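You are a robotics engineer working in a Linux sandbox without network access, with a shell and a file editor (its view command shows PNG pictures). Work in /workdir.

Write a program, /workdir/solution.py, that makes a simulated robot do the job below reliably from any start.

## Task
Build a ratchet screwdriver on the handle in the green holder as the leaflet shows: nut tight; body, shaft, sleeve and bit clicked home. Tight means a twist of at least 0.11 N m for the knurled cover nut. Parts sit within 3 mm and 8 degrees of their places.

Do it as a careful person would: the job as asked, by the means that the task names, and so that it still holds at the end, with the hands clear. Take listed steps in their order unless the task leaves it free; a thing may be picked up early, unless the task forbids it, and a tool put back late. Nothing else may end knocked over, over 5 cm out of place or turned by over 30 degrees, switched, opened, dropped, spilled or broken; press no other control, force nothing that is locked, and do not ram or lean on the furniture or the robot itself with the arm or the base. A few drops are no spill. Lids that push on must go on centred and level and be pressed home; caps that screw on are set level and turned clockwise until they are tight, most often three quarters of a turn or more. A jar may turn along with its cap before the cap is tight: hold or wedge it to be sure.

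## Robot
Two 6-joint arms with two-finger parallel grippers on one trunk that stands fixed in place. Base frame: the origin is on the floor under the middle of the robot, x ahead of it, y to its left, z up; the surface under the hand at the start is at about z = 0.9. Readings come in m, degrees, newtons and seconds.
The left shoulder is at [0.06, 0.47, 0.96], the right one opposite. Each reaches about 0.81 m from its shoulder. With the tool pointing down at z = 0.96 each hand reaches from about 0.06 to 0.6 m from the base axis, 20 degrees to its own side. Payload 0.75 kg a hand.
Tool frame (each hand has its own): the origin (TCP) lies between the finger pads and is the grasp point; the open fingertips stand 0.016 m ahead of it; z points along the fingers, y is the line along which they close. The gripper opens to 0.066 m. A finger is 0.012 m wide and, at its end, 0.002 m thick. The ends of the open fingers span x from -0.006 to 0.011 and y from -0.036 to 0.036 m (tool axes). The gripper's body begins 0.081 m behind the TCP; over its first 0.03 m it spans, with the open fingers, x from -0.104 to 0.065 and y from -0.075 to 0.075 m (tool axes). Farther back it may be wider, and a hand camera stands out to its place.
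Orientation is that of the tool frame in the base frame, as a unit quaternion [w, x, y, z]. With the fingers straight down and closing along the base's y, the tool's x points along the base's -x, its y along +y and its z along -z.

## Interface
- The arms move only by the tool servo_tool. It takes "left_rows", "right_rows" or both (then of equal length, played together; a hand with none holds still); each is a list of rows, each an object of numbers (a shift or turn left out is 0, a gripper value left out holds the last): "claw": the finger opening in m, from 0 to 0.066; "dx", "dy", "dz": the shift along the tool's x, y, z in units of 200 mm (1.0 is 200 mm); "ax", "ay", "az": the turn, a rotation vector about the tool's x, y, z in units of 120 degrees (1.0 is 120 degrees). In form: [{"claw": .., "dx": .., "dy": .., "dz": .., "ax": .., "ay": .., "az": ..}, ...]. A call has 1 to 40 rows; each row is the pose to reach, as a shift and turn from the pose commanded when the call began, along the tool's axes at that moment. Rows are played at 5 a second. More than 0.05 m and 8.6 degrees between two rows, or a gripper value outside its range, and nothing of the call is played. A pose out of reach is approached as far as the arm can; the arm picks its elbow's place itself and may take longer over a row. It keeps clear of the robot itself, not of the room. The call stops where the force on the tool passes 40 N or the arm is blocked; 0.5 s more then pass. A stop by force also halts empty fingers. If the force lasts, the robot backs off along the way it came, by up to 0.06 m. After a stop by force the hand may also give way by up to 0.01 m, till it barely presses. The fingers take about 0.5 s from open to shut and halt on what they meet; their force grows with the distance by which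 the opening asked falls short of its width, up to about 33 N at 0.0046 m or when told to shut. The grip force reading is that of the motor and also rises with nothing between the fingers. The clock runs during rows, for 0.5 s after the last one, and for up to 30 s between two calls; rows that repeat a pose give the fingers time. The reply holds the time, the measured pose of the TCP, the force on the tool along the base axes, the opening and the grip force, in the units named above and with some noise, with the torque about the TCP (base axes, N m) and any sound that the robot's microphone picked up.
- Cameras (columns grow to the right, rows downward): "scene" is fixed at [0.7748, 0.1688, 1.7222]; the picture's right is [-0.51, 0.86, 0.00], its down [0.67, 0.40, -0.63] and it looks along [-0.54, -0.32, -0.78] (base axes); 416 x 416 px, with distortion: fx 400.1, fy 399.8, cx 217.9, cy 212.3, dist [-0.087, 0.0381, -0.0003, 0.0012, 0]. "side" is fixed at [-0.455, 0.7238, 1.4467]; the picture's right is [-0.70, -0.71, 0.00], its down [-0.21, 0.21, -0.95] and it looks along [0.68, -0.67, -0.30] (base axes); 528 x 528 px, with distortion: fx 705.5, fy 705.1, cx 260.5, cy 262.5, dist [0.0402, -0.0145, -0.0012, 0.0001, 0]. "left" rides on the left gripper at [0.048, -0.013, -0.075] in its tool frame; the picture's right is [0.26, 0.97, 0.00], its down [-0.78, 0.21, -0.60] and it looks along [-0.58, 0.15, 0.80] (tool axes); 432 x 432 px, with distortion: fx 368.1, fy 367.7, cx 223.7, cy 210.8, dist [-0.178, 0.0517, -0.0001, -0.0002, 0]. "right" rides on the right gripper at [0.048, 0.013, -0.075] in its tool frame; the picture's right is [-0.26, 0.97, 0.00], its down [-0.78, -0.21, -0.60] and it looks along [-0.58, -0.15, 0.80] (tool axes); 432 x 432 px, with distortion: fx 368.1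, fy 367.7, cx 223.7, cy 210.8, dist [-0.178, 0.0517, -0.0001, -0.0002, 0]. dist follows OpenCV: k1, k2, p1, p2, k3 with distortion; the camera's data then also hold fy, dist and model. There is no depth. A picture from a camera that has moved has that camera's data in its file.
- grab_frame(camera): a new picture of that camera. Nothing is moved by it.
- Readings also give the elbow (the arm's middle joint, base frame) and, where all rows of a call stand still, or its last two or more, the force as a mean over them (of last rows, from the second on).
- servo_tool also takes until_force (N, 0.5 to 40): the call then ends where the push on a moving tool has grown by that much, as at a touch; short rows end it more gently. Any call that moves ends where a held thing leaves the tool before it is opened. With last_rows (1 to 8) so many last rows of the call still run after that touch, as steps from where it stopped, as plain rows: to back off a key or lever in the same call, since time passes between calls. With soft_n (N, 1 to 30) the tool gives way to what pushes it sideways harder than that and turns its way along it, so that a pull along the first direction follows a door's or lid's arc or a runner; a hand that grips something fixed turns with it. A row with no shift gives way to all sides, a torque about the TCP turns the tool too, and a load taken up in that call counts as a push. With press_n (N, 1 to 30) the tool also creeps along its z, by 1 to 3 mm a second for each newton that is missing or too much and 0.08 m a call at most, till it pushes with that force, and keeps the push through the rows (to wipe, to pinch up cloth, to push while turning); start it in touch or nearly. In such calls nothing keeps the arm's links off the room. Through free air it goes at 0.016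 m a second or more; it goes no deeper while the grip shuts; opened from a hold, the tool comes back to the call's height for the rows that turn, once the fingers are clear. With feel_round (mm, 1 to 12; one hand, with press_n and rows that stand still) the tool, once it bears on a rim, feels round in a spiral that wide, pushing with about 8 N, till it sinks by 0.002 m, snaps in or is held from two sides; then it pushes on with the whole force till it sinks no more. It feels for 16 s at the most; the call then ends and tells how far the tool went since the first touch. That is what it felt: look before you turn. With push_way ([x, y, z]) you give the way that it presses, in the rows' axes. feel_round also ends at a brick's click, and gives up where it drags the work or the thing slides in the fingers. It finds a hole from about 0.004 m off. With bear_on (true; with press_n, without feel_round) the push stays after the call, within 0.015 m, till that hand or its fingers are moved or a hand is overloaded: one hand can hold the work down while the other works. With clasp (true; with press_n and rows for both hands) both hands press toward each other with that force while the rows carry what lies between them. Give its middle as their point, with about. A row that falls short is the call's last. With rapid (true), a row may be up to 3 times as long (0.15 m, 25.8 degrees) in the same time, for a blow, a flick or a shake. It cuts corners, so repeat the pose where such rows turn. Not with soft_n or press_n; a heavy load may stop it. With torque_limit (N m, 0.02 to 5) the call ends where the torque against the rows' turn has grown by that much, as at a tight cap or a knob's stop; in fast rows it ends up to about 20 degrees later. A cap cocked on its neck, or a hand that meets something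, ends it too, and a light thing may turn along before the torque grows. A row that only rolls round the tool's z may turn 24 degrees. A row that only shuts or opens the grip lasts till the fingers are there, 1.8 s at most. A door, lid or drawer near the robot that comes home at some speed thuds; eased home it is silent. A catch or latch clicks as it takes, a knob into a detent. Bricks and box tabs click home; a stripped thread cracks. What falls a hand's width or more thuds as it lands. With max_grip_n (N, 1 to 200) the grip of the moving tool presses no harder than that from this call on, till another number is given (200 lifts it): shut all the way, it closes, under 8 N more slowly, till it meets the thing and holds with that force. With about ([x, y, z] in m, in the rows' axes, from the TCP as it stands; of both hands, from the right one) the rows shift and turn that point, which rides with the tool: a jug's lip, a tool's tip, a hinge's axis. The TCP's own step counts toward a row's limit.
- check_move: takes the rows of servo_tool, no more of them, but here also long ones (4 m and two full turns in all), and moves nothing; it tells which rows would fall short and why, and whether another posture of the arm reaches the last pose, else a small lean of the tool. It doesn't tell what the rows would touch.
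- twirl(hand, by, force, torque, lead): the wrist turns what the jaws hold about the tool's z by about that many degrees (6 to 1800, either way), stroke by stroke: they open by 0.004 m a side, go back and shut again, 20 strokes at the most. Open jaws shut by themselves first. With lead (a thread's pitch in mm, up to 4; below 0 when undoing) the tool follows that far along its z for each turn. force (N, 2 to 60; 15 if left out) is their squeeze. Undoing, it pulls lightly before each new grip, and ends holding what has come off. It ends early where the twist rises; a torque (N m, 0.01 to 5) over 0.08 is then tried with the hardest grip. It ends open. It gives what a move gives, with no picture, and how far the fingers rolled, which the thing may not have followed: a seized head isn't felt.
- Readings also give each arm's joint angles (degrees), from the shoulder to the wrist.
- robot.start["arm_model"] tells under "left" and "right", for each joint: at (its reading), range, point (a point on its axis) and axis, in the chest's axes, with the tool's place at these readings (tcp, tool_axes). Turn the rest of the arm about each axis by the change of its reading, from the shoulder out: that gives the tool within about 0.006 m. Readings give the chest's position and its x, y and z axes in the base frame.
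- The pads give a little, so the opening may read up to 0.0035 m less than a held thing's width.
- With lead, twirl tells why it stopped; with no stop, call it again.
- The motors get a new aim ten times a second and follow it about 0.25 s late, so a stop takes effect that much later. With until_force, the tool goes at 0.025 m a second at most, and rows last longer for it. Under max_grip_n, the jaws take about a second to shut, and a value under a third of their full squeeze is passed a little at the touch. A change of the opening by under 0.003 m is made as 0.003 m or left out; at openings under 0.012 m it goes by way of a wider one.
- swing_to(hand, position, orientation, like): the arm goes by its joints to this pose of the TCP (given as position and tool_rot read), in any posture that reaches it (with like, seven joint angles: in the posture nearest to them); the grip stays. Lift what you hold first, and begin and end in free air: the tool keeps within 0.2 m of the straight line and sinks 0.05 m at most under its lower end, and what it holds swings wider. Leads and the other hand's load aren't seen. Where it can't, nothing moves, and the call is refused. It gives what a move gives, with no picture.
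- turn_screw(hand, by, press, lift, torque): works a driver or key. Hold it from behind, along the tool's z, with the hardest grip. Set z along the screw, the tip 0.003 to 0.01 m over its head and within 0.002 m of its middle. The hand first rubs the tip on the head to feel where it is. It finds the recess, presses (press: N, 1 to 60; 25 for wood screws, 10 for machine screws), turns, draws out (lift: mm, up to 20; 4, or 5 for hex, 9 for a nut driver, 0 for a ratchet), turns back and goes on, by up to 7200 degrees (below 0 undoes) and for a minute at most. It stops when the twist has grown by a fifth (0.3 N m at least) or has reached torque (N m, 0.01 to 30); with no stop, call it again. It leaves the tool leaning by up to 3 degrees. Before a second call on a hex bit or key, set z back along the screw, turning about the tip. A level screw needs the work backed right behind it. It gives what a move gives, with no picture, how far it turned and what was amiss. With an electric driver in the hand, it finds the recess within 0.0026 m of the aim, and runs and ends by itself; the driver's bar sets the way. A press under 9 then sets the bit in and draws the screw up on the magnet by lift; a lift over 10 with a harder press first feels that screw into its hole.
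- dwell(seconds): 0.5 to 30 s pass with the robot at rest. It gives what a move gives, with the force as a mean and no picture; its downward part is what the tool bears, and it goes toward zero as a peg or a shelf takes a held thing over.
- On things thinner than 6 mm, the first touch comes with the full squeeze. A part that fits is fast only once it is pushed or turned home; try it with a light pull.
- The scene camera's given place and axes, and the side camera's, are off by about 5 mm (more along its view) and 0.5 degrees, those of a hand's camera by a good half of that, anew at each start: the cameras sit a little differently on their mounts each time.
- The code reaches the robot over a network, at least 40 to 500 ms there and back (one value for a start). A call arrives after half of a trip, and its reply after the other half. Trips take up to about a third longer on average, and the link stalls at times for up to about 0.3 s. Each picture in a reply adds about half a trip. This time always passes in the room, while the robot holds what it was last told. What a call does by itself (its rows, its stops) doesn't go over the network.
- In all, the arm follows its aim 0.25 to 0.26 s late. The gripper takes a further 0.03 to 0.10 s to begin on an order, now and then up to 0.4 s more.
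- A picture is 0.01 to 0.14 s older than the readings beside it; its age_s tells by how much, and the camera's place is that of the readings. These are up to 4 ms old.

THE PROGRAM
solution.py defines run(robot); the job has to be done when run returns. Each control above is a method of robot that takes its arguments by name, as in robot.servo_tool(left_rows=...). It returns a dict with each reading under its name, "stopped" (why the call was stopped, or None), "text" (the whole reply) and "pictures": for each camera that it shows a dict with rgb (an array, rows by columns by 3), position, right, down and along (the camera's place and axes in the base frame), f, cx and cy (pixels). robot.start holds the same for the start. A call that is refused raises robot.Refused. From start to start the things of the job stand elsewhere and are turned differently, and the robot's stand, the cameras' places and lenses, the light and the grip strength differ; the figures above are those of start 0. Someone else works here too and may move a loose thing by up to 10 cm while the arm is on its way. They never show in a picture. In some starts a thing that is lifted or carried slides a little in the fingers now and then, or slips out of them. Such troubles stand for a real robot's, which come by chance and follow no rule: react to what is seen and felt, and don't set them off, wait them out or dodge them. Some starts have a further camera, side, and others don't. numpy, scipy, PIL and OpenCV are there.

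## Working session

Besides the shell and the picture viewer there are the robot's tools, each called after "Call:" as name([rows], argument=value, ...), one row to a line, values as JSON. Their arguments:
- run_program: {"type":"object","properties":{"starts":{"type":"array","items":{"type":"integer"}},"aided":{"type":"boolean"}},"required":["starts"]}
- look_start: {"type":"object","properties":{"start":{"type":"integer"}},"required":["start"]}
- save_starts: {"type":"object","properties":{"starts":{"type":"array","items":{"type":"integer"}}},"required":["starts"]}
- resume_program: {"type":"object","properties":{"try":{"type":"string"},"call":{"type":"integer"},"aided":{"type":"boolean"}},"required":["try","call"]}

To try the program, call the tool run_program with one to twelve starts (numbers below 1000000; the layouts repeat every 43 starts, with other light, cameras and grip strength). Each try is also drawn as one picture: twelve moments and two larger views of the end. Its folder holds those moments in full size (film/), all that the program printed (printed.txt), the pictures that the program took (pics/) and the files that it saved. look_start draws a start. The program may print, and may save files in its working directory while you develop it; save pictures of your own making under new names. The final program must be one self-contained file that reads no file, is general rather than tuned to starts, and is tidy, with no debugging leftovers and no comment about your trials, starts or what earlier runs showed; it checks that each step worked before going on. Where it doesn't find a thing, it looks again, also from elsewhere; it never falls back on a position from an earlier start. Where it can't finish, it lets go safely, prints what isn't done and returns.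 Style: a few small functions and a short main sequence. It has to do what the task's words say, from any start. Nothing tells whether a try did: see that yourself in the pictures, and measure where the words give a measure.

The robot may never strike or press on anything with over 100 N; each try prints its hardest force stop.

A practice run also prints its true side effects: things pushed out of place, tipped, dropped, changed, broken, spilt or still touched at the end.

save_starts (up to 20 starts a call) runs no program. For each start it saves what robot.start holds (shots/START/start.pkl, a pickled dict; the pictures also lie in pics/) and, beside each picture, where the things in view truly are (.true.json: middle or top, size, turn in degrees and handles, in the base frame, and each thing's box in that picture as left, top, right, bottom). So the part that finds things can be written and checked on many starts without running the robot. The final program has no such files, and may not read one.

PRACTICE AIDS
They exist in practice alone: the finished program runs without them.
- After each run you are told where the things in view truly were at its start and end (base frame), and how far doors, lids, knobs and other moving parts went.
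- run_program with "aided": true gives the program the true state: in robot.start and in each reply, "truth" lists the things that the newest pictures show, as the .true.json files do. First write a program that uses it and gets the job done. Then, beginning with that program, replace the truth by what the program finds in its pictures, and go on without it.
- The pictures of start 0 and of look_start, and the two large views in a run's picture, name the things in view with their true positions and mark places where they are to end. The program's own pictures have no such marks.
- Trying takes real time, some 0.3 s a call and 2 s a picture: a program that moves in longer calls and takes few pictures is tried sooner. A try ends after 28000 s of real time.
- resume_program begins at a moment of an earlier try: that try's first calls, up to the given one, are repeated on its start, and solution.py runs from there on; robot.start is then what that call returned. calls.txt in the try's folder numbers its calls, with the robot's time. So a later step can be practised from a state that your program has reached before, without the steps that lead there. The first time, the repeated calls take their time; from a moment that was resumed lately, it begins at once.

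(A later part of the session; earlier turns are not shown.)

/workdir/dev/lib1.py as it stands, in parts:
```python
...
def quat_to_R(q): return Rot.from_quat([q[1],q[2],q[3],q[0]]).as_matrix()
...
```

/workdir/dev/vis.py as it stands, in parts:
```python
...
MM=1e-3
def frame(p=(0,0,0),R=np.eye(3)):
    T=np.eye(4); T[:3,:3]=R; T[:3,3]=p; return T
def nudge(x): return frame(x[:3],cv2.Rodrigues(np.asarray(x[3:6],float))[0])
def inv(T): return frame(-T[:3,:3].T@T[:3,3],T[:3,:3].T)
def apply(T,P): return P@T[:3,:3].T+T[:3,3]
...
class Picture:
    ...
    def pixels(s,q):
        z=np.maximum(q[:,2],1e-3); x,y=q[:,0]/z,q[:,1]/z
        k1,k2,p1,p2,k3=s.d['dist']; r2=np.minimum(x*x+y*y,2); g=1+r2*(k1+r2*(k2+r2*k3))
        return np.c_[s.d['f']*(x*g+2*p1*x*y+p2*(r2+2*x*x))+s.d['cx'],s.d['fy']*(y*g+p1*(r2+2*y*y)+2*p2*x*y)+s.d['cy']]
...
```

View /workdir/v/m.png

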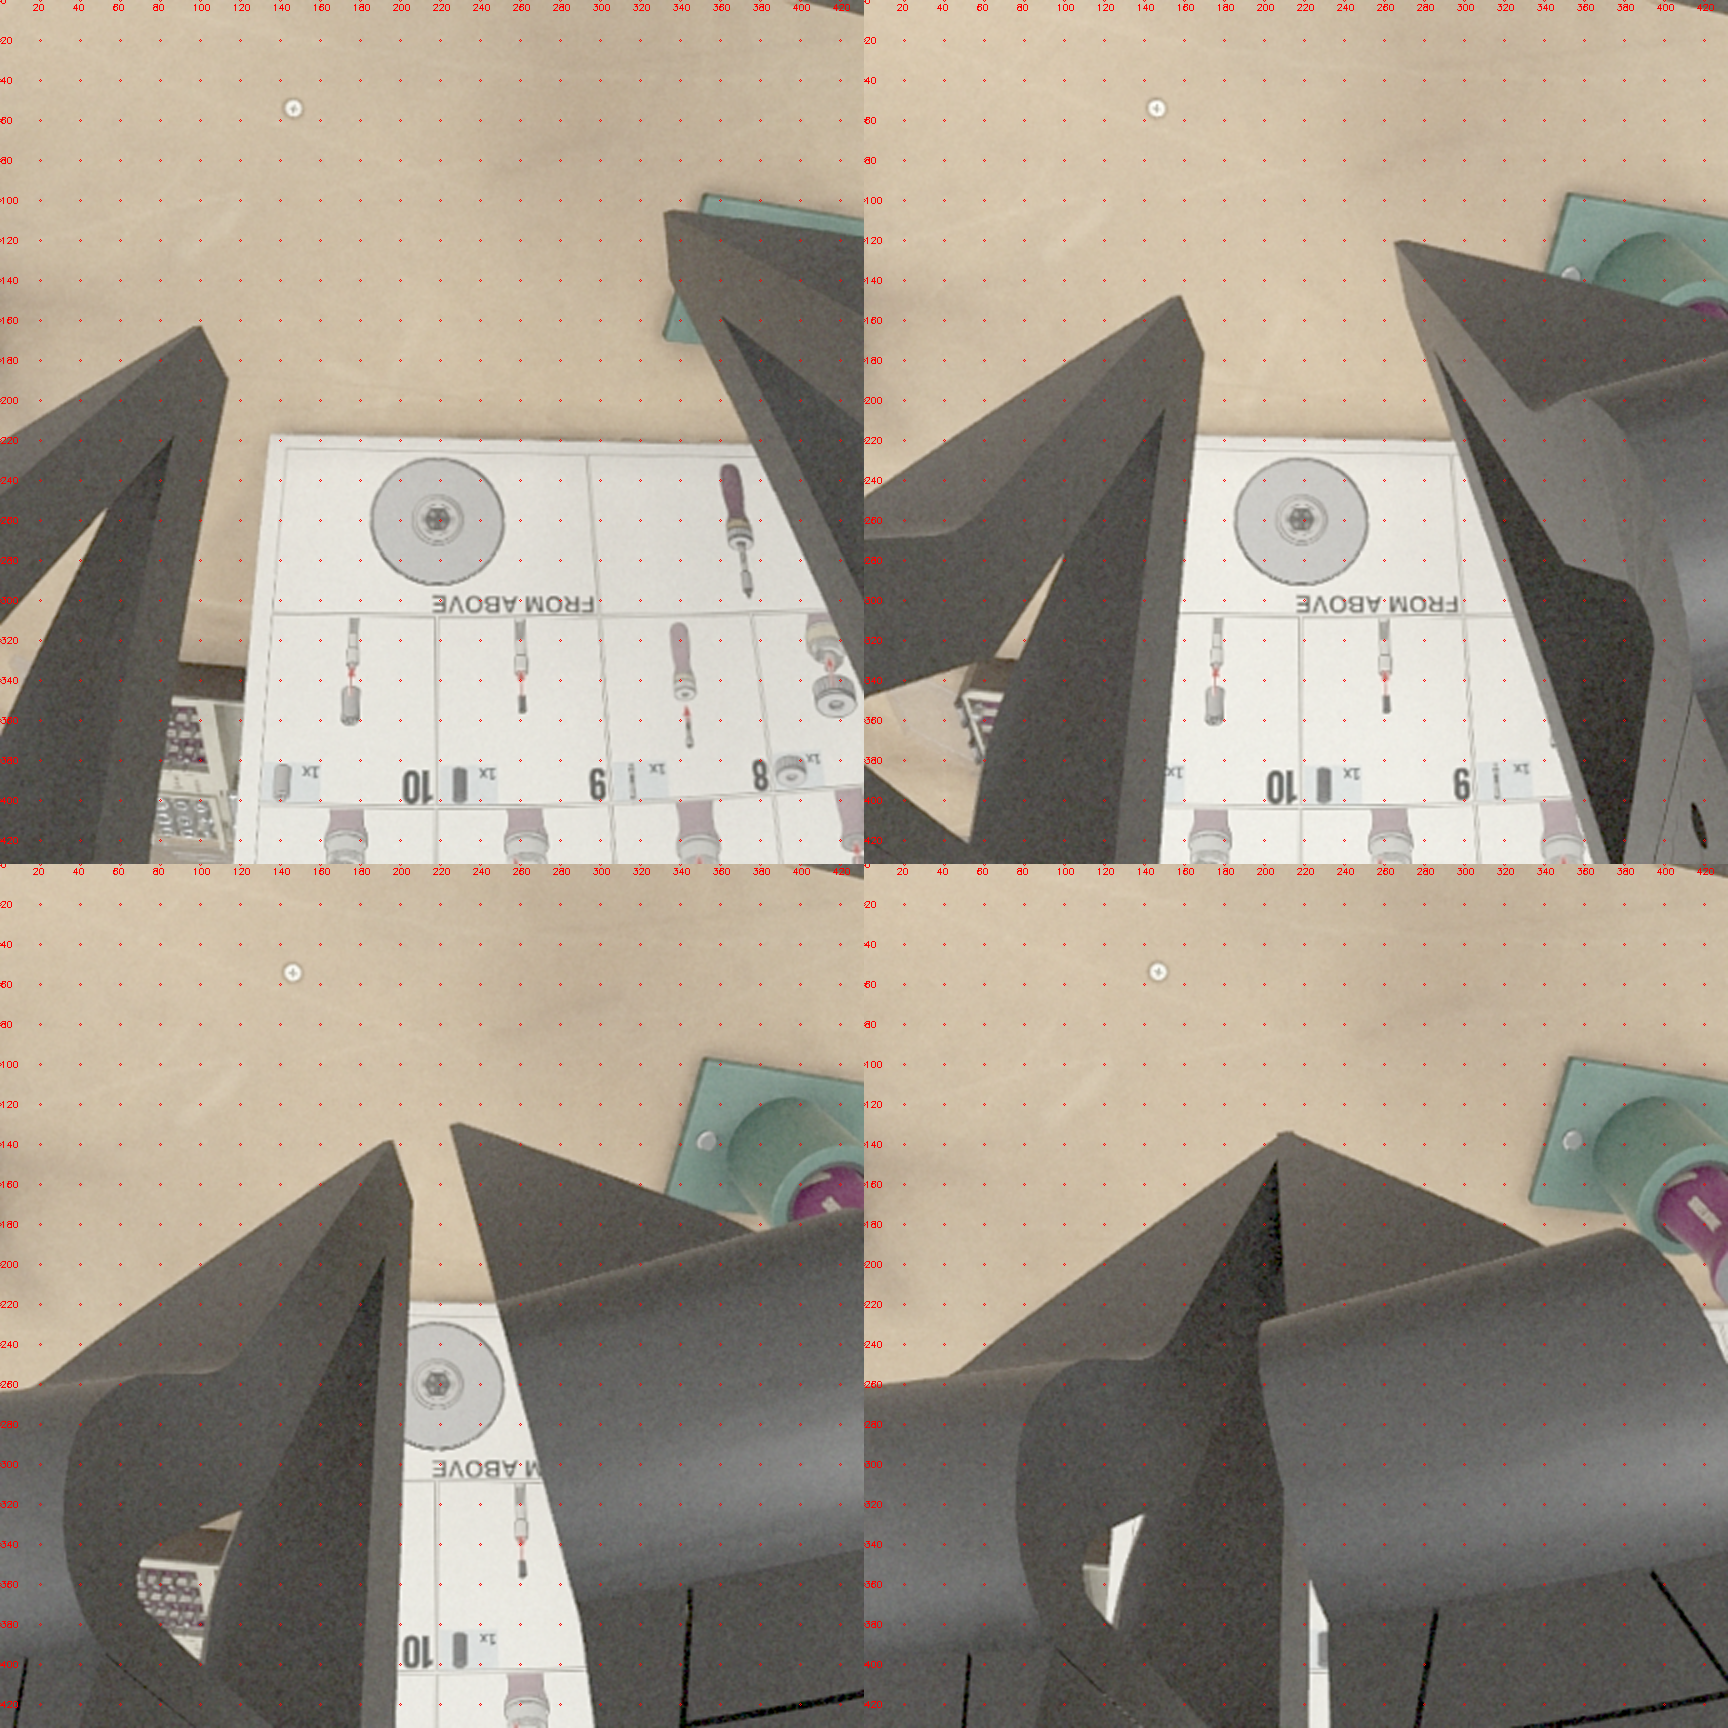

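```bash
cd /workdir/dev && cat > t3.py <<'E'
import pickle
from vis import *
from lib1 import quat_to_R
from scipy.optimize import least_squares
log=pickle.load(open('../runs/005_start3/log.pkl','rb'))
Xs={'left':[],'right':[]}
for s in (3,6,9):
  for tag,r in pickle.load(open(f'../runs/005_start{s}/log.pkl','rb')):
    side=r['side']; pic=Picture(r['pictures'][side])
    Xs[side].append(inv(frame(r[side+'_position'],quat_to_R(r[side+'_tool_rot'])))@pic.read)
for side in Xs:
    a=np.array(Xs[side]); print(side,a.mean(0).round(5),a[:,:3,3].std(0), Rot.from_matrix(a[:,:3,:3]).mean().as_rotvec())
X=inv(np.array(Xs['right']).mean(0))
def P(p,w,sg): return pic.pixels(apply(X,np.array([[p[0],sg*(p[1]+w/2),p[2]]])*MM))[0]
def tri(obs,x0):
    r=least_squares(lambda p:np.concatenate([P(p,w,sg)-uv for w,sg,uv in obs]),x0); print(r.x.round(2),r.fun.round(1))
tri([(66,-1,(100,163)),(66,1,(332,105.5)),(30,-1,(158,148)),(30,1,(265,121)),(8,-1,(196,138)),(8,1,(225,130.5))],[6,0,16])
tri([(66,-1,(114,190)),(66,1,(334.5,139)),(30,-1,(170,177)),(8,-1,(206.5,169))],[-6,0,16])
tri([(30,-1,(47,265)),(8,-1,(112,251)),(0,-1,(146,246))],[10,20,-20])
tri([(8,1,(248,221)),(0,1,(199,232))],[20,0,-50])
def line(obs,A,z,x0,fixy=None):
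    def res(p):
        e=np.array([p[0],p[1] if fixy is None else fixy,z]); out=[]
        for w,sg,uv in obs:
            q=np.array([P(A+(e-A)*t,w,sg) for t in np.linspace(0,1.3,800)]); d=np.linalg.norm(q-uv,axis=1); i=min(d.argmin(),798); t=q[i+1]-q[i]; out.append(((uv-q[i])@[t[1],-t[0]])/np.linalg.norm(t))
        return out
    r=least_squares(res,x0,diff_step=1e-3); print(r.x.round(2),np.round(r.fun,1))
line([(66,-1,(75,430)),(30,-1,(148,430)),(8,-1,(198,430)),(66,1,(431,308)),(30,1,(361,430))],np.array([-5,0,16.]),-40,[-20,1])
line([(66,-1,(0,219)),(30,-1,(0,249)),(8,-1,(20,261)),(66,1,(431,119)),(30,1,(431,160)),(8,1,(378,184)),(0,1,(340,191))],np.array([5,1,16.]),-20,[10,20])
line([(66,-1,(0,247)),(30,-1,(47,265)),(8,-1,(112,251)),(66,1,(431,158)),(30,1,(334,206))],np.array([5,0,16.]),-20,[10,5])
E
python3 t3.py
```

```text
left [[ 2.5624e-01 -7.7567e-01 -5.7677e-01  4.7960e-02]
 [ 9.6661e-01  2.0508e-01  1.5362e-01 -1.2200e-02]
 [-8.7000e-04 -5.9688e-01  8.0233e-01 -7.3790e-02]
 [ 0.0000e+00  0.0000e+00  0.0000e+00  1.0000e+00]] [0.00065382 0.000644   0.00050153] [-0.54458302 -0.41788871  1.26424851]
right [[-2.5542e-01 -7.7529e-01 -5.7766e-01  4.8610e-02]
 [ 9.6683e-01 -2.0532e-01 -1.5193e-01  1.2680e-02]
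 [-8.1000e-04 -5.9730e-01  8.0201e-01 -7.4170e-02]
 [ 0.0000e+00  0.0000e+00  0.0000e+00  1.0000e+00]] [0.000304   0.00032363 0.00037849] [-0.44962137 -0.58234723  1.75873883]
[11.09 -1.01 11.58] [-0.8 -0.1  6.4 -0.8  3.  -1.3  2.1 -0.3  5.5 -1.5 -0.7  0.4]
[ 1.28 -0.76 12.49] [-0.   0.4  7.4 -1.1  2.9 -0.8  4.7 -1.8]
[ 20.79   5.26 -39.4 ] [-1.1 -0.   3.6  0.3 -2.5 -0.3]
[ 30.96   6.   -51.72] [ 0.1  0.4 -0.1 -0.5]
[-16.35   4.03] [ 5.6 -1.  -6.   5.7 -5.7]
[16.66 13.13] [-6.9  0.8  3.7  4.1 -1.5  1.1  0.2]
[15.81  2.35] [-0.6  1.3 -4.8 -5.1 -0.6]
```

```bash
cd /workdir/dev && cat > t3.py <<'E'
import pickle
from vis import *
from lib1 import quat_to_R
from scipy.optimize import least_squares
for s in (9,6,3):
  Xs={'left':[],'right':[]}
  for tag,r in pickle.load(open(f'../runs/005_start{s}/log.pkl','rb')):
    side=r['side']; pic=Picture(r['pictures'][side])
    Xs[side].append(inv(frame(r[side+'_position'],quat_to_R(r[side+'_tool_rot'])))@pic.read)
  for side in Xs:
    a=np.array(Xs[side]); print(s,side,a.mean(0)[:3,3].round(5),a[:,:3,3].std(0).round(5), Rot.from_matrix(a[:,:3,:3]).mean().as_rotvec().round(4))
X0=inv(np.array(Xs['right']).mean(0))
def P(p,w,sg,X): return pic.pixels(apply(X,np.atleast_2d(p*[1,sg,1]+[0,sg*w/2,0])*MM))
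pts=[[(66,-1,(100,163)),(66,1,(332,105.5)),(30,-1,(158,148)),(30,1,(265,121)),(8,-1,(196,138)),(8,1,(225,130.5))],
[(66,-1,(114,190)),(66,1,(334.5,139)),(30,-1,(170,177)),(8,-1,(206.5,169))],
[(30,-1,(47,265)),(8,-1,(112,251)),(0,-1,(146,246)),(30,1,(334,206))],[(8,1,(248,221)),(0,1,(199,232))]]
lines=[(1,-40,[(66,-1,(75,430)),(30,-1,(148,430)),(8,-1,(198,430)),(66,1,(431,308)),(30,1,(361,430))]),
(0,-30,[(66,-1,(0,219)),(30,-1,(0,249)),(8,-1,(20,261)),(66,1,(431,119)),(30,1,(431,160)),(8,1,(378,184)),(0,1,(340,191))])]
def res(x):
    X=X0@nudge(np.r_[0,x[0]*MM,0,x[1:4]*.005]); p=x[4:16].reshape(4,3); out=[x[1:4]]
    for a,obs in zip(p,pts): out+=[P(a,w,sg,X)[0]-uv for w,sg,uv in obs]
    for k,(i,z,obs) in enumerate(lines):
        e=np.array([*x[16+2*k:18+2*k],z]); A=p[i]+[0,1-i,0]
        for w,sg,uv in obs:
            q=P(A+np.outer(np.linspace(0,1.3,300),e-A),w,sg,X); j=min(np.linalg.norm(q-uv,axis=1).argmin(),298); t=q[j+1]-q[j]; out.append([((uv-q[j])@[t[1],-t[0]])/np.linalg.norm(t)])
    return np.concatenate(out)
r=least_squares(res,[0,0,0,0,6,0,16,-5,0,16,20,5,-30,30,5,-50,-16,1,16,13],diff_step=1e-3,x_scale=1); print(r.x[:4].round(2),r.x[4:16].reshape(4,3).round(2),r.x[16:].round(2),r.fun.round(1))
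E
python3 t3.py
```

```text
9 left [ 0.04795 -0.01176 -0.07366] [0.00086 0.00035 0.00049] [-0.5439 -0.4169  1.2641]
9 right [ 0.0487   0.01251 -0.07415] [0.00032 0.00023 0.00035] [-0.4499 -0.5815  1.7585]
6 left [ 0.0478  -0.01292 -0.07373] [0.00037 0.00055 0.00063] [-0.5455 -0.4182  1.2647]
6 right [ 0.04857  0.01304 -0.07406] [0.00034 0.0002  0.00049] [-0.4502 -0.5829  1.7592]
3 left [ 0.04812 -0.01192 -0.07395] [0.0006  0.00022 0.0003 ] [-0.5444 -0.4185  1.264 ]
3 right [ 0.04855  0.0125  -0.0743 ] [0.00021 0.00018 0.0002 ] [-0.4488 -0.5827  1.7586]
[-1.33  1.7  -0.   -0.15] [[  9.1   -0.16  15.87]
 [ -1.59   0.5   17.74]
 [ 20.35   4.8  -38.98]
 [ 30.88   6.71 -51.91]] [-18.52   4.84  18.96  19.05] [ 1.7 -0.  -0.1 -0.3  0.3  1.  -0.   0.6 -0.4  0.4  0.   1.  -0.3 -0.3
  0.3  0.5  0.5  3.  -0.9  0.1 -0.2 -0.4 -0.8 -0.6  0.4  3.4  0.4 -3.1
 -0.2 -0.4 -0.4  0.1  0.3 -0.1 -0.3  4.4  0.3 -2.7  8.4 -4.5 -2.  -0.2
  0.3 -2.5 -0.4  1.9 -1.2]
```

```bash
cd /workdir; ls; ls dev runs; cat dev/lib1.py
```

```text
dev
pics
runs
shots
solution.py
start0
v
dev:
cam0.py
crop.py
e1.py
e2.py
e3.py
fits.pkl
lib0.py
lib1.py
mod0.py
mont.py
prof.py
t1.py
t2.py
t3.py
vis.py

runs:
003_start3
004_start3
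005_start3
005_start6
005_start9
import pickle, time
import numpy as np, cv2
from scipy.spatial.transform import Rotation as Rot

def quat_to_R(q): return Rot.from_quat([q[1],q[2],q[3],q[0]]).as_matrix()
def R_to_quat(R):
    x,y,z,w=Rot.from_matrix(R).as_quat(); return [float(w),float(x),float(y),float(z)]
def rx(a): c,s=np.cos(a),np.sin(a); return np.array([[1,0,0],[0,c,-s],[0,s,c]])
def ry(a): c,s=np.cos(a),np.sin(a); return np.array([[c,0,s],[0,1,0],[-s,0,c]])
def rz(a): c,s=np.cos(a),np.sin(a); return np.array([[c,-s,0],[s,c,0],[0,0,1]])
rad=np.radians
def toolR(heading,pitch=0,roll=0): return rz(rad(heading))@ry(rad(180-pitch))@rz(rad(roll))
UP,FORE,HAND,BEND=0.3059,0.3,0.1997,rad(11.25)
SH={'left':np.array([.06,.47,.96]),'right':np.array([.06,-.47,.96])}
def fk(side,q):
    A=rz(q[0]); B=A@ry(q[1]+q[2]); R=B@rz(q[3])@ry(q[4])@rz(q[5])
    return SH[side]+A@ry(q[1]+BEND)[:,2]*UP+B[:,2]*FORE+R[:,2]*HAND,R
def ik(side,p,R):
    w=p-R[:,2]*HAND-SH[side]; d=np.linalg.norm(w)
    c=(d*d-UP**2-FORE**2)/(2*UP*FORE)
    if abs(c)>1: return None
    e=np.arccos(c); q0=np.arctan2(w[1],w[0])
    a=np.arctan2(np.hypot(w[0],w[1]),w[2])-np.arctan2(FORE*np.sin(e),UP+FORE*c)
    W=(rz(q0)@ry(a+e)).T@R
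    return np.array([q0,a-BEND,e+BEND,np.arctan2(W[1,2],W[0,2]),np.arccos(W[2,2]),np.arctan2(W[2,1],-W[2,0])])
def heading(side,p): return np.degrees(np.arctan2(p[1]-SH[side][1],p[0]-SH[side][0]))
LOG=[]
def keep(tag,r,**kw):
    LOG.append((tag,dict(r,**kw)))
def dump():
    pickle.dump(LOG,open('log.pkl','wb'))
class Arm:
    def __init__(s,robot,side):
        s.robot,s.side=robot,side; s.last=robot.start
        s.p,s.R=s.read()
    def read(s): return np.array(s.last[s.side+'_position']),quat_to_R(s.last[s.side+'_tool_rot'])
    def row(s,p,R,claw=None):
        d=s.R.T@(np.asarray(p)-s.p); w=Rot.from_matrix(s.R.T@R).as_rotvec(degrees=True)
        row=dict(zip(('dx','dy','dz','ax','ay','az'),map(float,np.r_[d/0.2,w/120])))
        if claw is not None: row['claw']=claw
        return row
    def play(s,poses,claw=None,**kw):
        s.last=s.robot.servo_tool(**{s.side+'_rows':[s.row(p,R,claw) for p,R in poses]},**kw)
        s.p,s.R=poses[-1]
        return s.last
    def go(s,p,R=None,step=0.03,deg=7,claw=None,hold=0,**kw):
        R=s.R if R is None else R; p=np.array(p,float)
        assert ik(s.side,p,R) is not None,('reach',p)
        w=Rot.from_matrix(s.R.T@R).as_rotvec()
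        n=int(max(1,np.ceil(np.linalg.norm(p-s.p)/step),np.ceil(np.degrees(np.linalg.norm(w))/deg)))
        return s.play([(s.p+(p-s.p)*k/n,s.R@Rot.from_rotvec(w*k/n).as_matrix()) for k in list(range(1,n+1))+[n]*hold],claw,**kw)
    def swing(s,p,R):
        s.last=s.robot.swing_to(hand=s.side,position=list(map(float,p)),orientation=R_to_quat(R))
        s.p,s.R=np.array(p,float),R
        return s.last
    def err(s):
        p,R=s.read()
        return np.round((p-s.p)*1000,1),np.round(Rot.from_matrix(R@s.R.T).as_rotvec(degrees=True),2)
    def jerr(s):
        return np.degrees(ik(s.side,*s.read())-ik(s.side,s.p,s.R)).round(2)
    def shot(s,tag,cam=None):
        r=s.robot.grab_frame(camera=cam or s.side)
        keep(tag,s.last,pictures=r['pictures'],truth=r.get('truth'),cmd=(s.p,s.R),side=s.side); return r
```

```bash
cd /workdir; cat dev/vis.py; cat dev/mod0.py
```

```text
import numpy as np, cv2
from scipy.spatial.transform import Rotation as Rot
from scipy.spatial import ConvexHull
MM=1e-3
def frame(p=(0,0,0),R=np.eye(3)):
    T=np.eye(4); T[:3,:3]=R; T[:3,3]=p; return T
def nudge(x): return frame(x[:3],cv2.Rodrigues(np.asarray(x[3:6],float))[0])
def inv(T): return frame(-T[:3,:3].T@T[:3,3],T[:3,:3].T)
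def apply(T,P): return P@T[:3,:3].T+T[:3,3]
def rz(a): c,s=np.cos(a),np.sin(a); return np.array([[c,-s,0],[s,c,0],[0,0,1]])

class Picture:
    def __init__(s,d):
        s.d=d; s.rgb=d['rgb']
        s.read=frame(d['position'],Rot.from_matrix(np.array([d['right'],d['down'],d['along']]).T).as_matrix())
        s.img=cv2.GaussianBlur(np.log(s.rgb.astype(np.float32)+25),(0,0),0.7)
        s.size=s.rgb.shape[0]
    def pixels(s,q):
        z=np.maximum(q[:,2],1e-3); x,y=q[:,0]/z,q[:,1]/z
        k1,k2,p1,p2,k3=s.d['dist']; r2=np.minimum(x*x+y*y,2); g=1+r2*(k1+r2*(k2+r2*k3))
        return np.c_[s.d['f']*(x*g+2*p1*x*y+p2*(r2+2*x*x))+s.d['cx'],s.d['fy']*(y*g+p1*(r2+2*y*y)+2*p2*x*y)+s.d['cy']]
    def rays(s,uv):
        K=np.array([[s.d['f'],0,s.d['cx']],[0,s.d['fy'],s.d['cy']],[0,0,1]])
        xy=cv2.undistortPointsIter(np.asarray(uv,float).reshape(-1,1,2),K,np.asarray(s.d['dist']),None,None,(3,20,1e-6))[:,0]
        return np.c_[xy,np.ones(len(xy))]
    def sample(s,uv,img=None):
        uv=uv.astype(np.float32)
        return cv2.remap(s.img if img is None else img,uv[...,0],uv[...,1],cv2.INTER_LINEAR,borderMode=cv2.BORDER_REPLICATE)

def polygon(r,z,n,turn=0):
    a=np.radians(turn)+np.arange(n)*2*np.pi/n
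    return np.c_[r*np.cos(a),r*np.sin(a),np.full(n,z)]
def oblong(x,y,z): return np.array([[x,y,z],[-x,y,z],[-x,-y,z],[x,-y,z]],float)

class Solid:
    """Edges and hiding volumes of a rigid thing; sizes are given in mm."""
    def __init__(s):
        s.a,s.b,s.walls,s.hulls,s.tag=[],[],[],[],[]
        s.rings=[]
    def ring(s,r,z,tag=None,at=(0,0)):
        s.rings.append((r*MM,z*MM,np.array(at)*MM,tag)); return s
    def line(s,a,b,tag=None):
        s.a.append(np.array(a)*MM); s.b.append(np.array(b)*MM); s.tag.append(tag); return s
    def loop(s,P,tag=None):
        for a,b in zip(P,np.roll(P,-1,0)): s.line(a,b,tag)
        return s
    def hull(s,P):
        s.hulls.append(np.unique(ConvexHull(np.array(P)*MM).equations.round(7),axis=0)); return s
    def wall(s,r,z0,z1,r1=None,tag=None):
        r1=r if r1 is None else r1
        s.walls.append((r*MM,r1*MM,z0*MM,z1*MM,tag))
        return s.hull(np.r_[polygon(r,z0,20),polygon(r1,z1,20)])
    def prism(s,low,high,tag=None):
        for a,b in zip(low,high): s.line(a,b,tag)
        return s.hull(np.r_[low,high])
    def edges(s,eye,step):
        """Points on the edges and outlines as seen from eye, with their directions."""
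        P,D,tags=[],[],[]
        segs=list(zip(s.a,s.b,s.tag))
        for r0,r1,z0,z1,tag in s.walls:
            d=np.hypot(*eye[:2]); c=(r0+(r1-r0)*(eye[2]-z0)/(z1-z0))/max(d,1e-6)
            if abs(c)<1:
                for a in np.arctan2(eye[1],eye[0])+np.arccos(c)*np.array([1,-1]):
                    segs.append((np.array([r0*np.cos(a),r0*np.sin(a),z0]),np.array([r1*np.cos(a),r1*np.sin(a),z1]),tag))
        for a,b,tag in segs:
            l=np.linalg.norm(b-a); n=int(np.clip(l/step,1,60))
            P.append(a+np.outer((np.arange(n)+.5)/n,b-a)); D.append(np.tile((b-a)/l,(n,1))); tags+=[tag]*n
        for r,z,at,tag in s.rings:
            n=int(np.clip(2*np.pi*r/step,10,72)); p=polygon(1,0,n)
            P.append(p*r+[*at,z]); D.append(p[:,[1,0,2]]*[-1,1,0]); tags+=[tag]*n
        if not P: return np.zeros((0,3)),np.zeros((0,3)),np.array([],object)
        return np.vstack(P),np.vstack(D),np.array(tags+[None],object)[:-1]
    def hides(s,eye,P,margin):
        out=np.zeros(len(P),bool)
        for E in s.hulls:
            he=E[:,:3]@eye+E[:,3]-margin; hp=P@E[:,:3].T+E[:,3]-margin
            with np.errstate(divide='ignore',invalid='ignore'): t=he/(he-hp)
            enter=np.where((he>0)&(hp<=0),t,0).max(1); leave=np.where((he<=0)&(hp>0),t,1).min(1)
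            out|=~((he>0)&(hp>0)).any(1)&(enter<leave)
        return out

def outline(pic,things,spacing=4):
    """Visible edge points of things [(solid, pose in the camera)]: owner, point, pixel, normal."""
    out=[]
    for k,(solid,T) in enumerate(things):
        eye=inv(T)[:3,3]
        P,D,tags=solid.edges(eye,spacing*np.linalg.norm(eye)/pic.d['f'])
        if not len(P): continue
        Q=apply(T,P); uv=pic.pixels(Q)
        d=pic.pixels(apply(T,P+D*1e-4))-uv; l=np.linalg.norm(d,axis=1)
        ok=(Q[:,2]>0.02)&(uv>3).all(1)&(uv<pic.size-4).all(1)&(l>0.25e-4*pic.d['f']/np.abs(Q[:,2]))
        for j,(other,To) in enumerate(things):
            if ok.any():
                Ti=inv(To)
                ok[ok]=~other.hides(Ti[:3,3],apply(Ti,Q[ok]),getattr(other,'margin',-0.2*MM))
        out.append((np.full(ok.sum(),k),P[ok],uv[ok],(d[:,::-1]*[1,-1]/np.maximum(l,1e-9)[:,None])[ok],tags[ok]))
    return [np.concatenate(c) for c in zip(*out)]

def find_edges(pic,uv,n,reach,keep=4):
    """Offsets along n of the strongest colour steps near uv, with their strengths."""
    s=np.arange(-reach-1.5,reach+1.6,0.5); t=n[:,::-1]*[1,-1]
    prof=sum(pic.sample(uv[:,None]+n[:,None]*s[None,:,None]+t[:,None]*k) for k in (-1.2,0,1.2))/3
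    g=prof[:,2:]-prof[:,:-2]; m=g.mean(2,keepdims=True)
    g=np.sqrt(m[...,0]**2+2*((g-m)**2).sum(2))
    a,b,c=g[:,:-2],g[:,1:-1],g[:,2:]
    peak=np.where((b>a)&(b>=c),b,0)
    at=s[2:-2]+0.25*(a-c)/np.minimum(a-2*b+c,-1e-9)
    best=np.argsort(-peak,1)[:,:keep]
    return np.take_along_axis(at,best,1),np.take_along_axis(peak,best,1)

def fit(scene,x,sigma,reaches=(8,4,2.5),x0=None):
    """Adjust x till the things of scene(x) = [(picture, things)] lie on the pictures' edges."""
    x=np.array(x,float); sigma=np.asarray(sigma,float); x0=x.copy() if x0 is None else x0
    for reach in reaches:
        marks=[]
        for pic,things in scene(x):
            k,P,uv,n,tags=outline(pic,things)
            marks.append((k,P,uv,n,tags,*find_edges(pic,uv,n,reach)))
        def shift(x):
            out=[]
            for (pic,things),(k,P,uv,n,*_) in zip(scene(x),marks):
                T=np.array([t[1] for t in things])[k]
                out.append(((pic.pixels(np.einsum('nij,nj->ni',T[:,:3,:3],P)+T[:,:3,3])-uv)*n).sum(1))
            return np.concatenate(out)
        at,power=(np.concatenate([m[i] for m in marks]) for i in (5,6))
        sure=power**2/(power**2+0.03**2)*np.sqrt(power/(power.max(1,keepdims=True)+1e-9))
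        base=shift(x); J=np.array([(shift(x+np.eye(len(x))[i]*1e-5)-base)/1e-5 for i in range(len(x))]).T*sigma
        dx=np.zeros(len(x))
        for width in np.geomspace(reach*0.6,max(0.6,reach*0.2),10):
            r=at-(base+J@dx)[:,None]
            like=sure*np.exp(-0.5*(r/width)**2)
            w=like/(like.sum(1,keepdims=True)+0.2)
            W=w.sum(1); noise=max(1.0,width*1.5)**2
            H=J.T@(J*W[:,None])/noise+np.eye(len(x))
            dx+=np.linalg.solve(H,J.T@(w*r).sum(1)/noise-((x-x0)/sigma+dx))
        x+=dx*sigma
    info=dict(marks=marks,res=(w*r).sum(1)/(W+1e-9),w=W,cov=np.linalg.inv(H)*np.outer(sigma,sigma),score=like.max(1))
    return x,info

def search(pic,things,span=48,rolls=(0,),count=3):
    """Camera turns (rotation vectors) that best slide the things' outline onto the picture's edges."""
    k,P,uv,n,_=outline(pic,things,5)
    img=cv2.GaussianBlur(pic.img,(0,0),1.0)
    gx,gy=cv2.Sobel(img,-1,1,0)/8,cv2.Sobel(img,-1,0,1)/8
    maps=[]
    for a in np.arange(8)*np.pi/8:
        g=np.sqrt(((gx*np.cos(a)+gy*np.sin(a))**2).sum(2)); h=np.sqrt(((gx*np.sin(a)-gy*np.cos(a))**2).sum(2))
        g=np.maximum(g-h,0); g=cv2.dilate(g/(g+0.04),np.ones((3,3))); g=cv2.GaussianBlur(g,(0,0),1.5)
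        maps.append(np.pad(g-cv2.blur(g,(25,25))*0.7,span+30))
    maps=np.array(maps); way=np.round(np.arctan2(n[:,1],n[:,0])/(np.pi/8)).astype(int)%8
    T=np.array([t[1] for t in things])[k]; Q=np.einsum('nij,nj->ni',T[:,:3,:3],P)+T[:,:3,3]
    g=np.arange(-span,span+1,3)/pic.d['f']; found=[]
    for roll in rolls:
        turns=np.array([(a,b,np.radians(roll)) for a in g for b in g]); 
        q=np.einsum('tij,nj->tni',Rot.from_rotvec(turns).as_matrix(),Q).reshape(-1,3)
        p=np.clip(np.round(pic.pixels(q)).astype(int)+span+30,0,maps.shape[1]-1).reshape(len(turns),-1,2)
        sc=maps[way[None],p[...,1],p[...,0]].mean(1).reshape(len(g),-1)
        top=(sc==cv2.dilate(sc,np.ones((5,5)))).ravel()
        found+=list(zip(sc.ravel()[top],turns[top]))
    found.sort(key=lambda f:-f[0])
    return found[:count]

def draw(pic,things,scale=3,info=None,gam=0.75):
    im=cv2.resize((255*(pic.rgb[...,::-1]/255.)**gam).astype(np.uint8),None,fx=scale,fy=scale,interpolation=cv2.INTER_CUBIC)
    k,P,uv,n,_=outline(pic,things,3)
    for p in uv: cv2.circle(im,tuple(np.round(((p+.5)*scale-.5)*16).astype(int)),12,(0,0,255),-1,cv2.LINE_AA,4)
    return im
from vis import *
def lathe(walls,rings,name):
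    s=Solid()
    for w in walls: s.wall(*w,tag=(name,'wall',w))
    for r in rings: s.ring(*r,tag=(name,'ring',r))
    return s
SEAT={'body':(30,100),'gear':(30,40),'shaft':(30,-10),'collar':(30,-58),'nut':(30,-116),'bush':(-30,110),'pawl1':(-30,65),'pawl2':(-30,20),'magnet':(-30,-25),'sleeve':(-30,-70)}
PART=dict(
 body=lathe([(17.5,0,3),(15.5,3,24)],[(17.5,0),(17.5,3),(15,24)],'body'),
 gear=lathe([(7,0,8),(5.5,8,22)],[(7,0),(7,8),(5.5,22)],'gear'),
 shaft=lathe([(5.5,0,2),(4,2,48),(5.5,50,62)],[(5.5,0),(5,62)],'shaft'),
 collar=lathe([(19.3,0,13)],[(19.3,0),(19.3,13),(16.3,13)],'collar'),
 nut=lathe([(19.3,0,18)],[(19.3,0),(18.5,18),(6.5,18)],'nut'),
 bush=lathe([(7,0,12)],[(7,0),(7,12),(4.3,12)],'bush'),
 magnet=lathe([(3,0,10)],[(3,0),(3,10)],'magnet'),
 sleeve=lathe([(7.5,0,30)],[(7.5,0),(7,30)],'sleeve'))
for n in('pawl1','pawl2'): PART[n]=Solid().prism(oblong(4,2.5,0),oblong(4,2.5,17.5),('pawl','v')).loop(oblong(4,2.5,17.5),('pawl','top')).loop(oblong(4,2.5,0),('pawl','foot'))
BOARD=Solid().loop(oblong(62,140,0),('board','top')).hull(np.r_[oblong(62,140,0),oblong(62,140,-25)]).ring(3.8,0,('board','hole'),(-30,-115))
def board_things(T):
    return [(BOARD,T)]+[(PART[n],T@frame([x*MM,y*MM,0])) for n,(x,y) in SEAT.items()]
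```

```bash
cd /workdir; cat dev/t2.py; cat dev/t3.py; cat dev/e3.py; cat dev/mont.py dev/crop.py
```

```text
import pickle,sys,time
from mod0 import *
from lib1 import quat_to_R,ik,fk
FING=Solid().hull([(x,y,z) for x,z in ((-7,17),(7,17),(-12,-70),(20,-70)) for y in (0,3 if z>0 else 40)]); FING.margin=1*MM
out=[]
for s,B,yaw in ((3,(.362,.0955),0),(6,(.422,.068),-4),(9,(.428,.075),-7.2)):
    log=pickle.load(open(f'../runs/005_start{s}/log.pkl','rb'))
    TB=frame([*B,0.925],rz(np.radians(yaw)))
    for i,(tag,r) in enumerate(log):
        if tag[0]!='board': continue
        side=r['side']; pic=Picture(r['pictures'][side])
        tool=frame(r[side+'_position'],quat_to_R(r[side+'_tool_rot'])); X=inv(pic.read)@tool; w=r[side+'_gripper_width']
        fing=[(FING,X@frame([0,w/2,0])),(FING,X@frame([0,-w/2,0],np.diag([1,-1,1])))]
        T0=inv(pic.read)@TB
        c=search(pic,board_things(T0)+fing,48,(-4,0,4))
        best=[]
        for sc,turn in c:
            x,info=fit(lambda x:[(pic,board_things(nudge(x)@T0)+fing)],np.r_[0,0,0,turn],[.01]*3+[.06]*3,(12,8,4,2.5),x0=np.zeros(6))
            best.append((info['score'].mean(),x,info['cov']))
        sc,x,cov=max(best,key=lambda b:b[0])
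        cam=TB@inv(nudge(x)@T0); tt=cam@X
        print(s,i,side,tag[1:],round(sc,2),((tt[:3,3]-tool[:3,3])*1000).round(1),Rot.from_matrix(tt[:3,:3]@tool[:3,:3].T).as_rotvec(degrees=True).round(2),np.degrees(np.sqrt(np.diag(cov))[3:]).round(2))
        out.append(dict(s=s,i=i,side=side,cam=cam,read=pic.read,tool=tool,cov=cov,sc=sc,TB=TB,cmd=r['cmd'],pic=r['pictures'][side],w=w,X=X))
pickle.dump(out,open('fits.pkl','wb'))
import pickle
from vis import *
from lib1 import quat_to_R
from scipy.optimize import least_squares
for s in (9,6,3):
  Xs={'left':[],'right':[]}
  for tag,r in pickle.load(open(f'../runs/005_start{s}/log.pkl','rb')):
    side=r['side']; pic=Picture(r['pictures'][side])
    Xs[side].append(inv(frame(r[side+'_position'],quat_to_R(r[side+'_tool_rot'])))@pic.read)
  for side in Xs:
    a=np.array(Xs[side]); print(s,side,a.mean(0)[:3,3].round(5),a[:,:3,3].std(0).round(5), Rot.from_matrix(a[:,:3,:3]).mean().as_rotvec().round(4))
X0=inv(np.array(Xs['right']).mean(0))
def P(p,w,sg,X): return pic.pixels(apply(X,np.atleast_2d(p*[1,sg,1]+[0,sg*w/2,0])*MM))
pts=[[(66,-1,(100,163)),(66,1,(332,105.5)),(30,-1,(158,148)),(30,1,(265,121)),(8,-1,(196,138)),(8,1,(225,130.5))],
[(66,-1,(114,190)),(66,1,(334.5,139)),(30,-1,(170,177)),(8,-1,(206.5,169))],
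[(30,-1,(47,265)),(8,-1,(112,251)),(0,-1,(146,246)),(30,1,(334,206))],[(8,1,(248,221)),(0,1,(199,232))]]
lines=[(1,-40,[(66,-1,(75,430)),(30,-1,(148,430)),(8,-1,(198,430)),(66,1,(431,308)),(30,1,(361,430))]),
(0,-30,[(66,-1,(0,219)),(30,-1,(0,249)),(8,-1,(20,261)),(66,1,(431,119)),(30,1,(431,160)),(8,1,(378,184)),(0,1,(340,191))])]
def res(x):
    X=X0@nudge(np.r_[0,x[0]*MM,0,x[1:4]*.005]); p=x[4:16].reshape(4,3); out=[x[1:4]]
    for a,obs in zip(p,pts): out+=[P(a,w,sg,X)[0]-uv for w,sg,uv in obs]
    for k,(i,z,obs) in enumerate(lines):
        e=np.array([*x[16+2*k:18+2*k],z]); A=p[i]+[0,1-i,0]
        for w,sg,uv in obs:
            q=P(A+np.outer(np.linspace(0,1.3,300),e-A),w,sg,X); j=min(np.linalg.norm(q-uv,axis=1).argmin(),298); t=q[j+1]-q[j]; out.append([((uv-q[j])@[t[1],-t[0]])/np.linalg.norm(t)])
    return np.concatenate(out)
r=least_squares(res,[0,0,0,0,6,0,16,-5,0,16,20,5,-30,30,5,-50,-16,1,16,13],diff_step=1e-3,x_scale=1); print(r.x[:4].round(2),r.x[4:16].reshape(4,3).round(2),r.x[16:].round(2),r.fun.round(1))
def run(robot):
    L,A=Arm(robot,'left'),Arm(robot,'right')
    T={t['name']:t for t in robot.start['truth']}
    B=np.array(T['beige parts board']['centre']); yaw=T['beige parts board']['yaw']+90
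    H=np.array(T['bare screwdriver handle']['centre'])
    def bp(u,v,z): return np.array([B[0],B[1],0.925+z])+rz(rad(yaw))@[v,u,0]
    def visit(a,p,R,tag,safe):
        if ik(a.side,p,R) is None: print('skip',tag); return
        up=p-R[:,2]*0.0; up[2]=max(up[2],safe)
        cur=a.p.copy(); cur[2]=max(cur[2],safe)
        while ik(a.side,cur,a.R) is None: cur[:2]+=(SH[a.side]-cur)[:2]*0.02
        while ik(a.side,up,R) is None: up[:2]+=(SH[a.side]-up)[:2]*0.02
        a.go(cur); a.swing(up,R); a.go(p,R); a.shot(tag)
        print(tag,a.err(),a.jerr(),a.last['stopped'])
    A.swing([0.3,-0.35,1.15],toolR(20))
    for w in (0.066,0.045,0.03,0.018,0.008,0.0):
        L.go(L.p,claw=w,hold=3); L.shot(('finger',w))
    L.go(L.p,claw=0.066,hold=2)
    for u,v,z,hd,pt in ((0,0,.15,0,0),(0,0,.15,-45,0),(0,0,.15,-90,10),(.1,.03,.06,0,0),(.1,.03,.05,-90,0),(.1,.03,.06,-45,30),(.04,.03,.055,0,15),(.04,.03,.055,-90,0),(.11,-.03,.045,0,0),(.065,-.03,.05,0,15),(.065,-.03,.05,-90,15),(.02,-.03,.05,0,0),(-.025,-.03,.04,-45,15),(-.025,-.03,.045,0,25),(-.01,.03,.095,-45,15),(-.01,.03,.095,0,35),(-.058,.03,.06,-45,20),(-.116,.03,.055,-50,30),(-.07,-.03,.065,-50,20),(-.115,-.03,.04,-50,20),(-.115,-.03,.04,-90,20),(.05,0,.09,-45,45),(-.05,0,.09,-45,45)):
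        visit(L,bp(u,v,z),toolR(hd,pt),('board',u,v,z,hd,pt),1.06)
    L.go(L.p+[-0.05,0.05,0.05]); L.swing([0.28,0.3,1.15],toolR(-30))
    for w in (0.066,0.045,0.03,0.018,0.008,0.0):
        A.go(A.p,claw=w,hold=3); A.shot(('finger',w))
    A.go(A.p,claw=0.066,hold=2)
    for dz,hd,pt in ((.14,40,0),(.14,40,25),(.08,0,0),(.08,90,0),(.08,40,20),(.08,40,35),(.05,40,0),(.05,0,20),(.05,40,20),(.05,90,20),(.05,40,35),(.035,40,20)):
        visit(A,np.array([H[0],H[1],1.015+dz]),toolR(hd,pt),('handle',dz,hd,pt),1.1)
    for u,v,z,hd,pt in ((-.09,0,.14,50,30),(-.115,-.03,.04,50,0),(-.115,-.03,.04,50,20),(-.115,-.03,.04,0,20),(-.115,-.03,.04,90,20),(-.116,.03,.055,50,15),(-.07,-.03,.065,50,20),(-.058,.03,.06,50,30)):
        visit(A,bp(u,v,z),toolR(hd,pt),('board',u,v,z,hd,pt),1.1)
    dump()
import sys,cv2,numpy as np
def mont(files,out,cols=3,scale=1.5,crop=None):
    ims=[]
    for f in files:
        im=cv2.imread(f) if isinstance(f,str) else f
        if crop: im=im[crop[1]:crop[3],crop[0]:crop[2]]
        im=cv2.resize(im,None,fx=scale,fy=scale,interpolation=cv2.INTER_CUBIC)
        if isinstance(f,str): cv2.putText(im,f.split('/')[-1][:-4],(3,14),0,0.5,(0,255,255),1)
        ims.append(im)
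    h=max(i.shape[0] for i in ims); w=max(i.shape[1] for i in ims)
    ims=[cv2.copyMakeBorder(i,0,h-i.shape[0],0,w-i.shape[1],0) for i in ims]
    while len(ims)%cols: ims.append(np.zeros_like(ims[0]))
    cv2.imwrite(out,np.vstack([np.hstack(ims[i:i+cols]) for i in range(0,len(ims),cols)]))
if __name__=='__main__':
    mont(sys.argv[4:],sys.argv[1],int(sys.argv[2]),float(sys.argv[3]))
import sys,cv2,numpy as np
sys.path.insert(0,'/workdir/dev')
from mont import mont
def crop(f,cx,cy,h,size=450,gam=0.7):
    im=cv2.imread(f) if isinstance(f,str) else f
    im=cv2.copyMakeBorder(im,200,200,200,200,0)[200+cy-h:200+cy+h,200+cx-h:200+cx+h]
    im=(255*(im/255.)**gam).astype(np.uint8)
    return cv2.resize(im,(size,size),interpolation=cv2.INTER_CUBIC)
```

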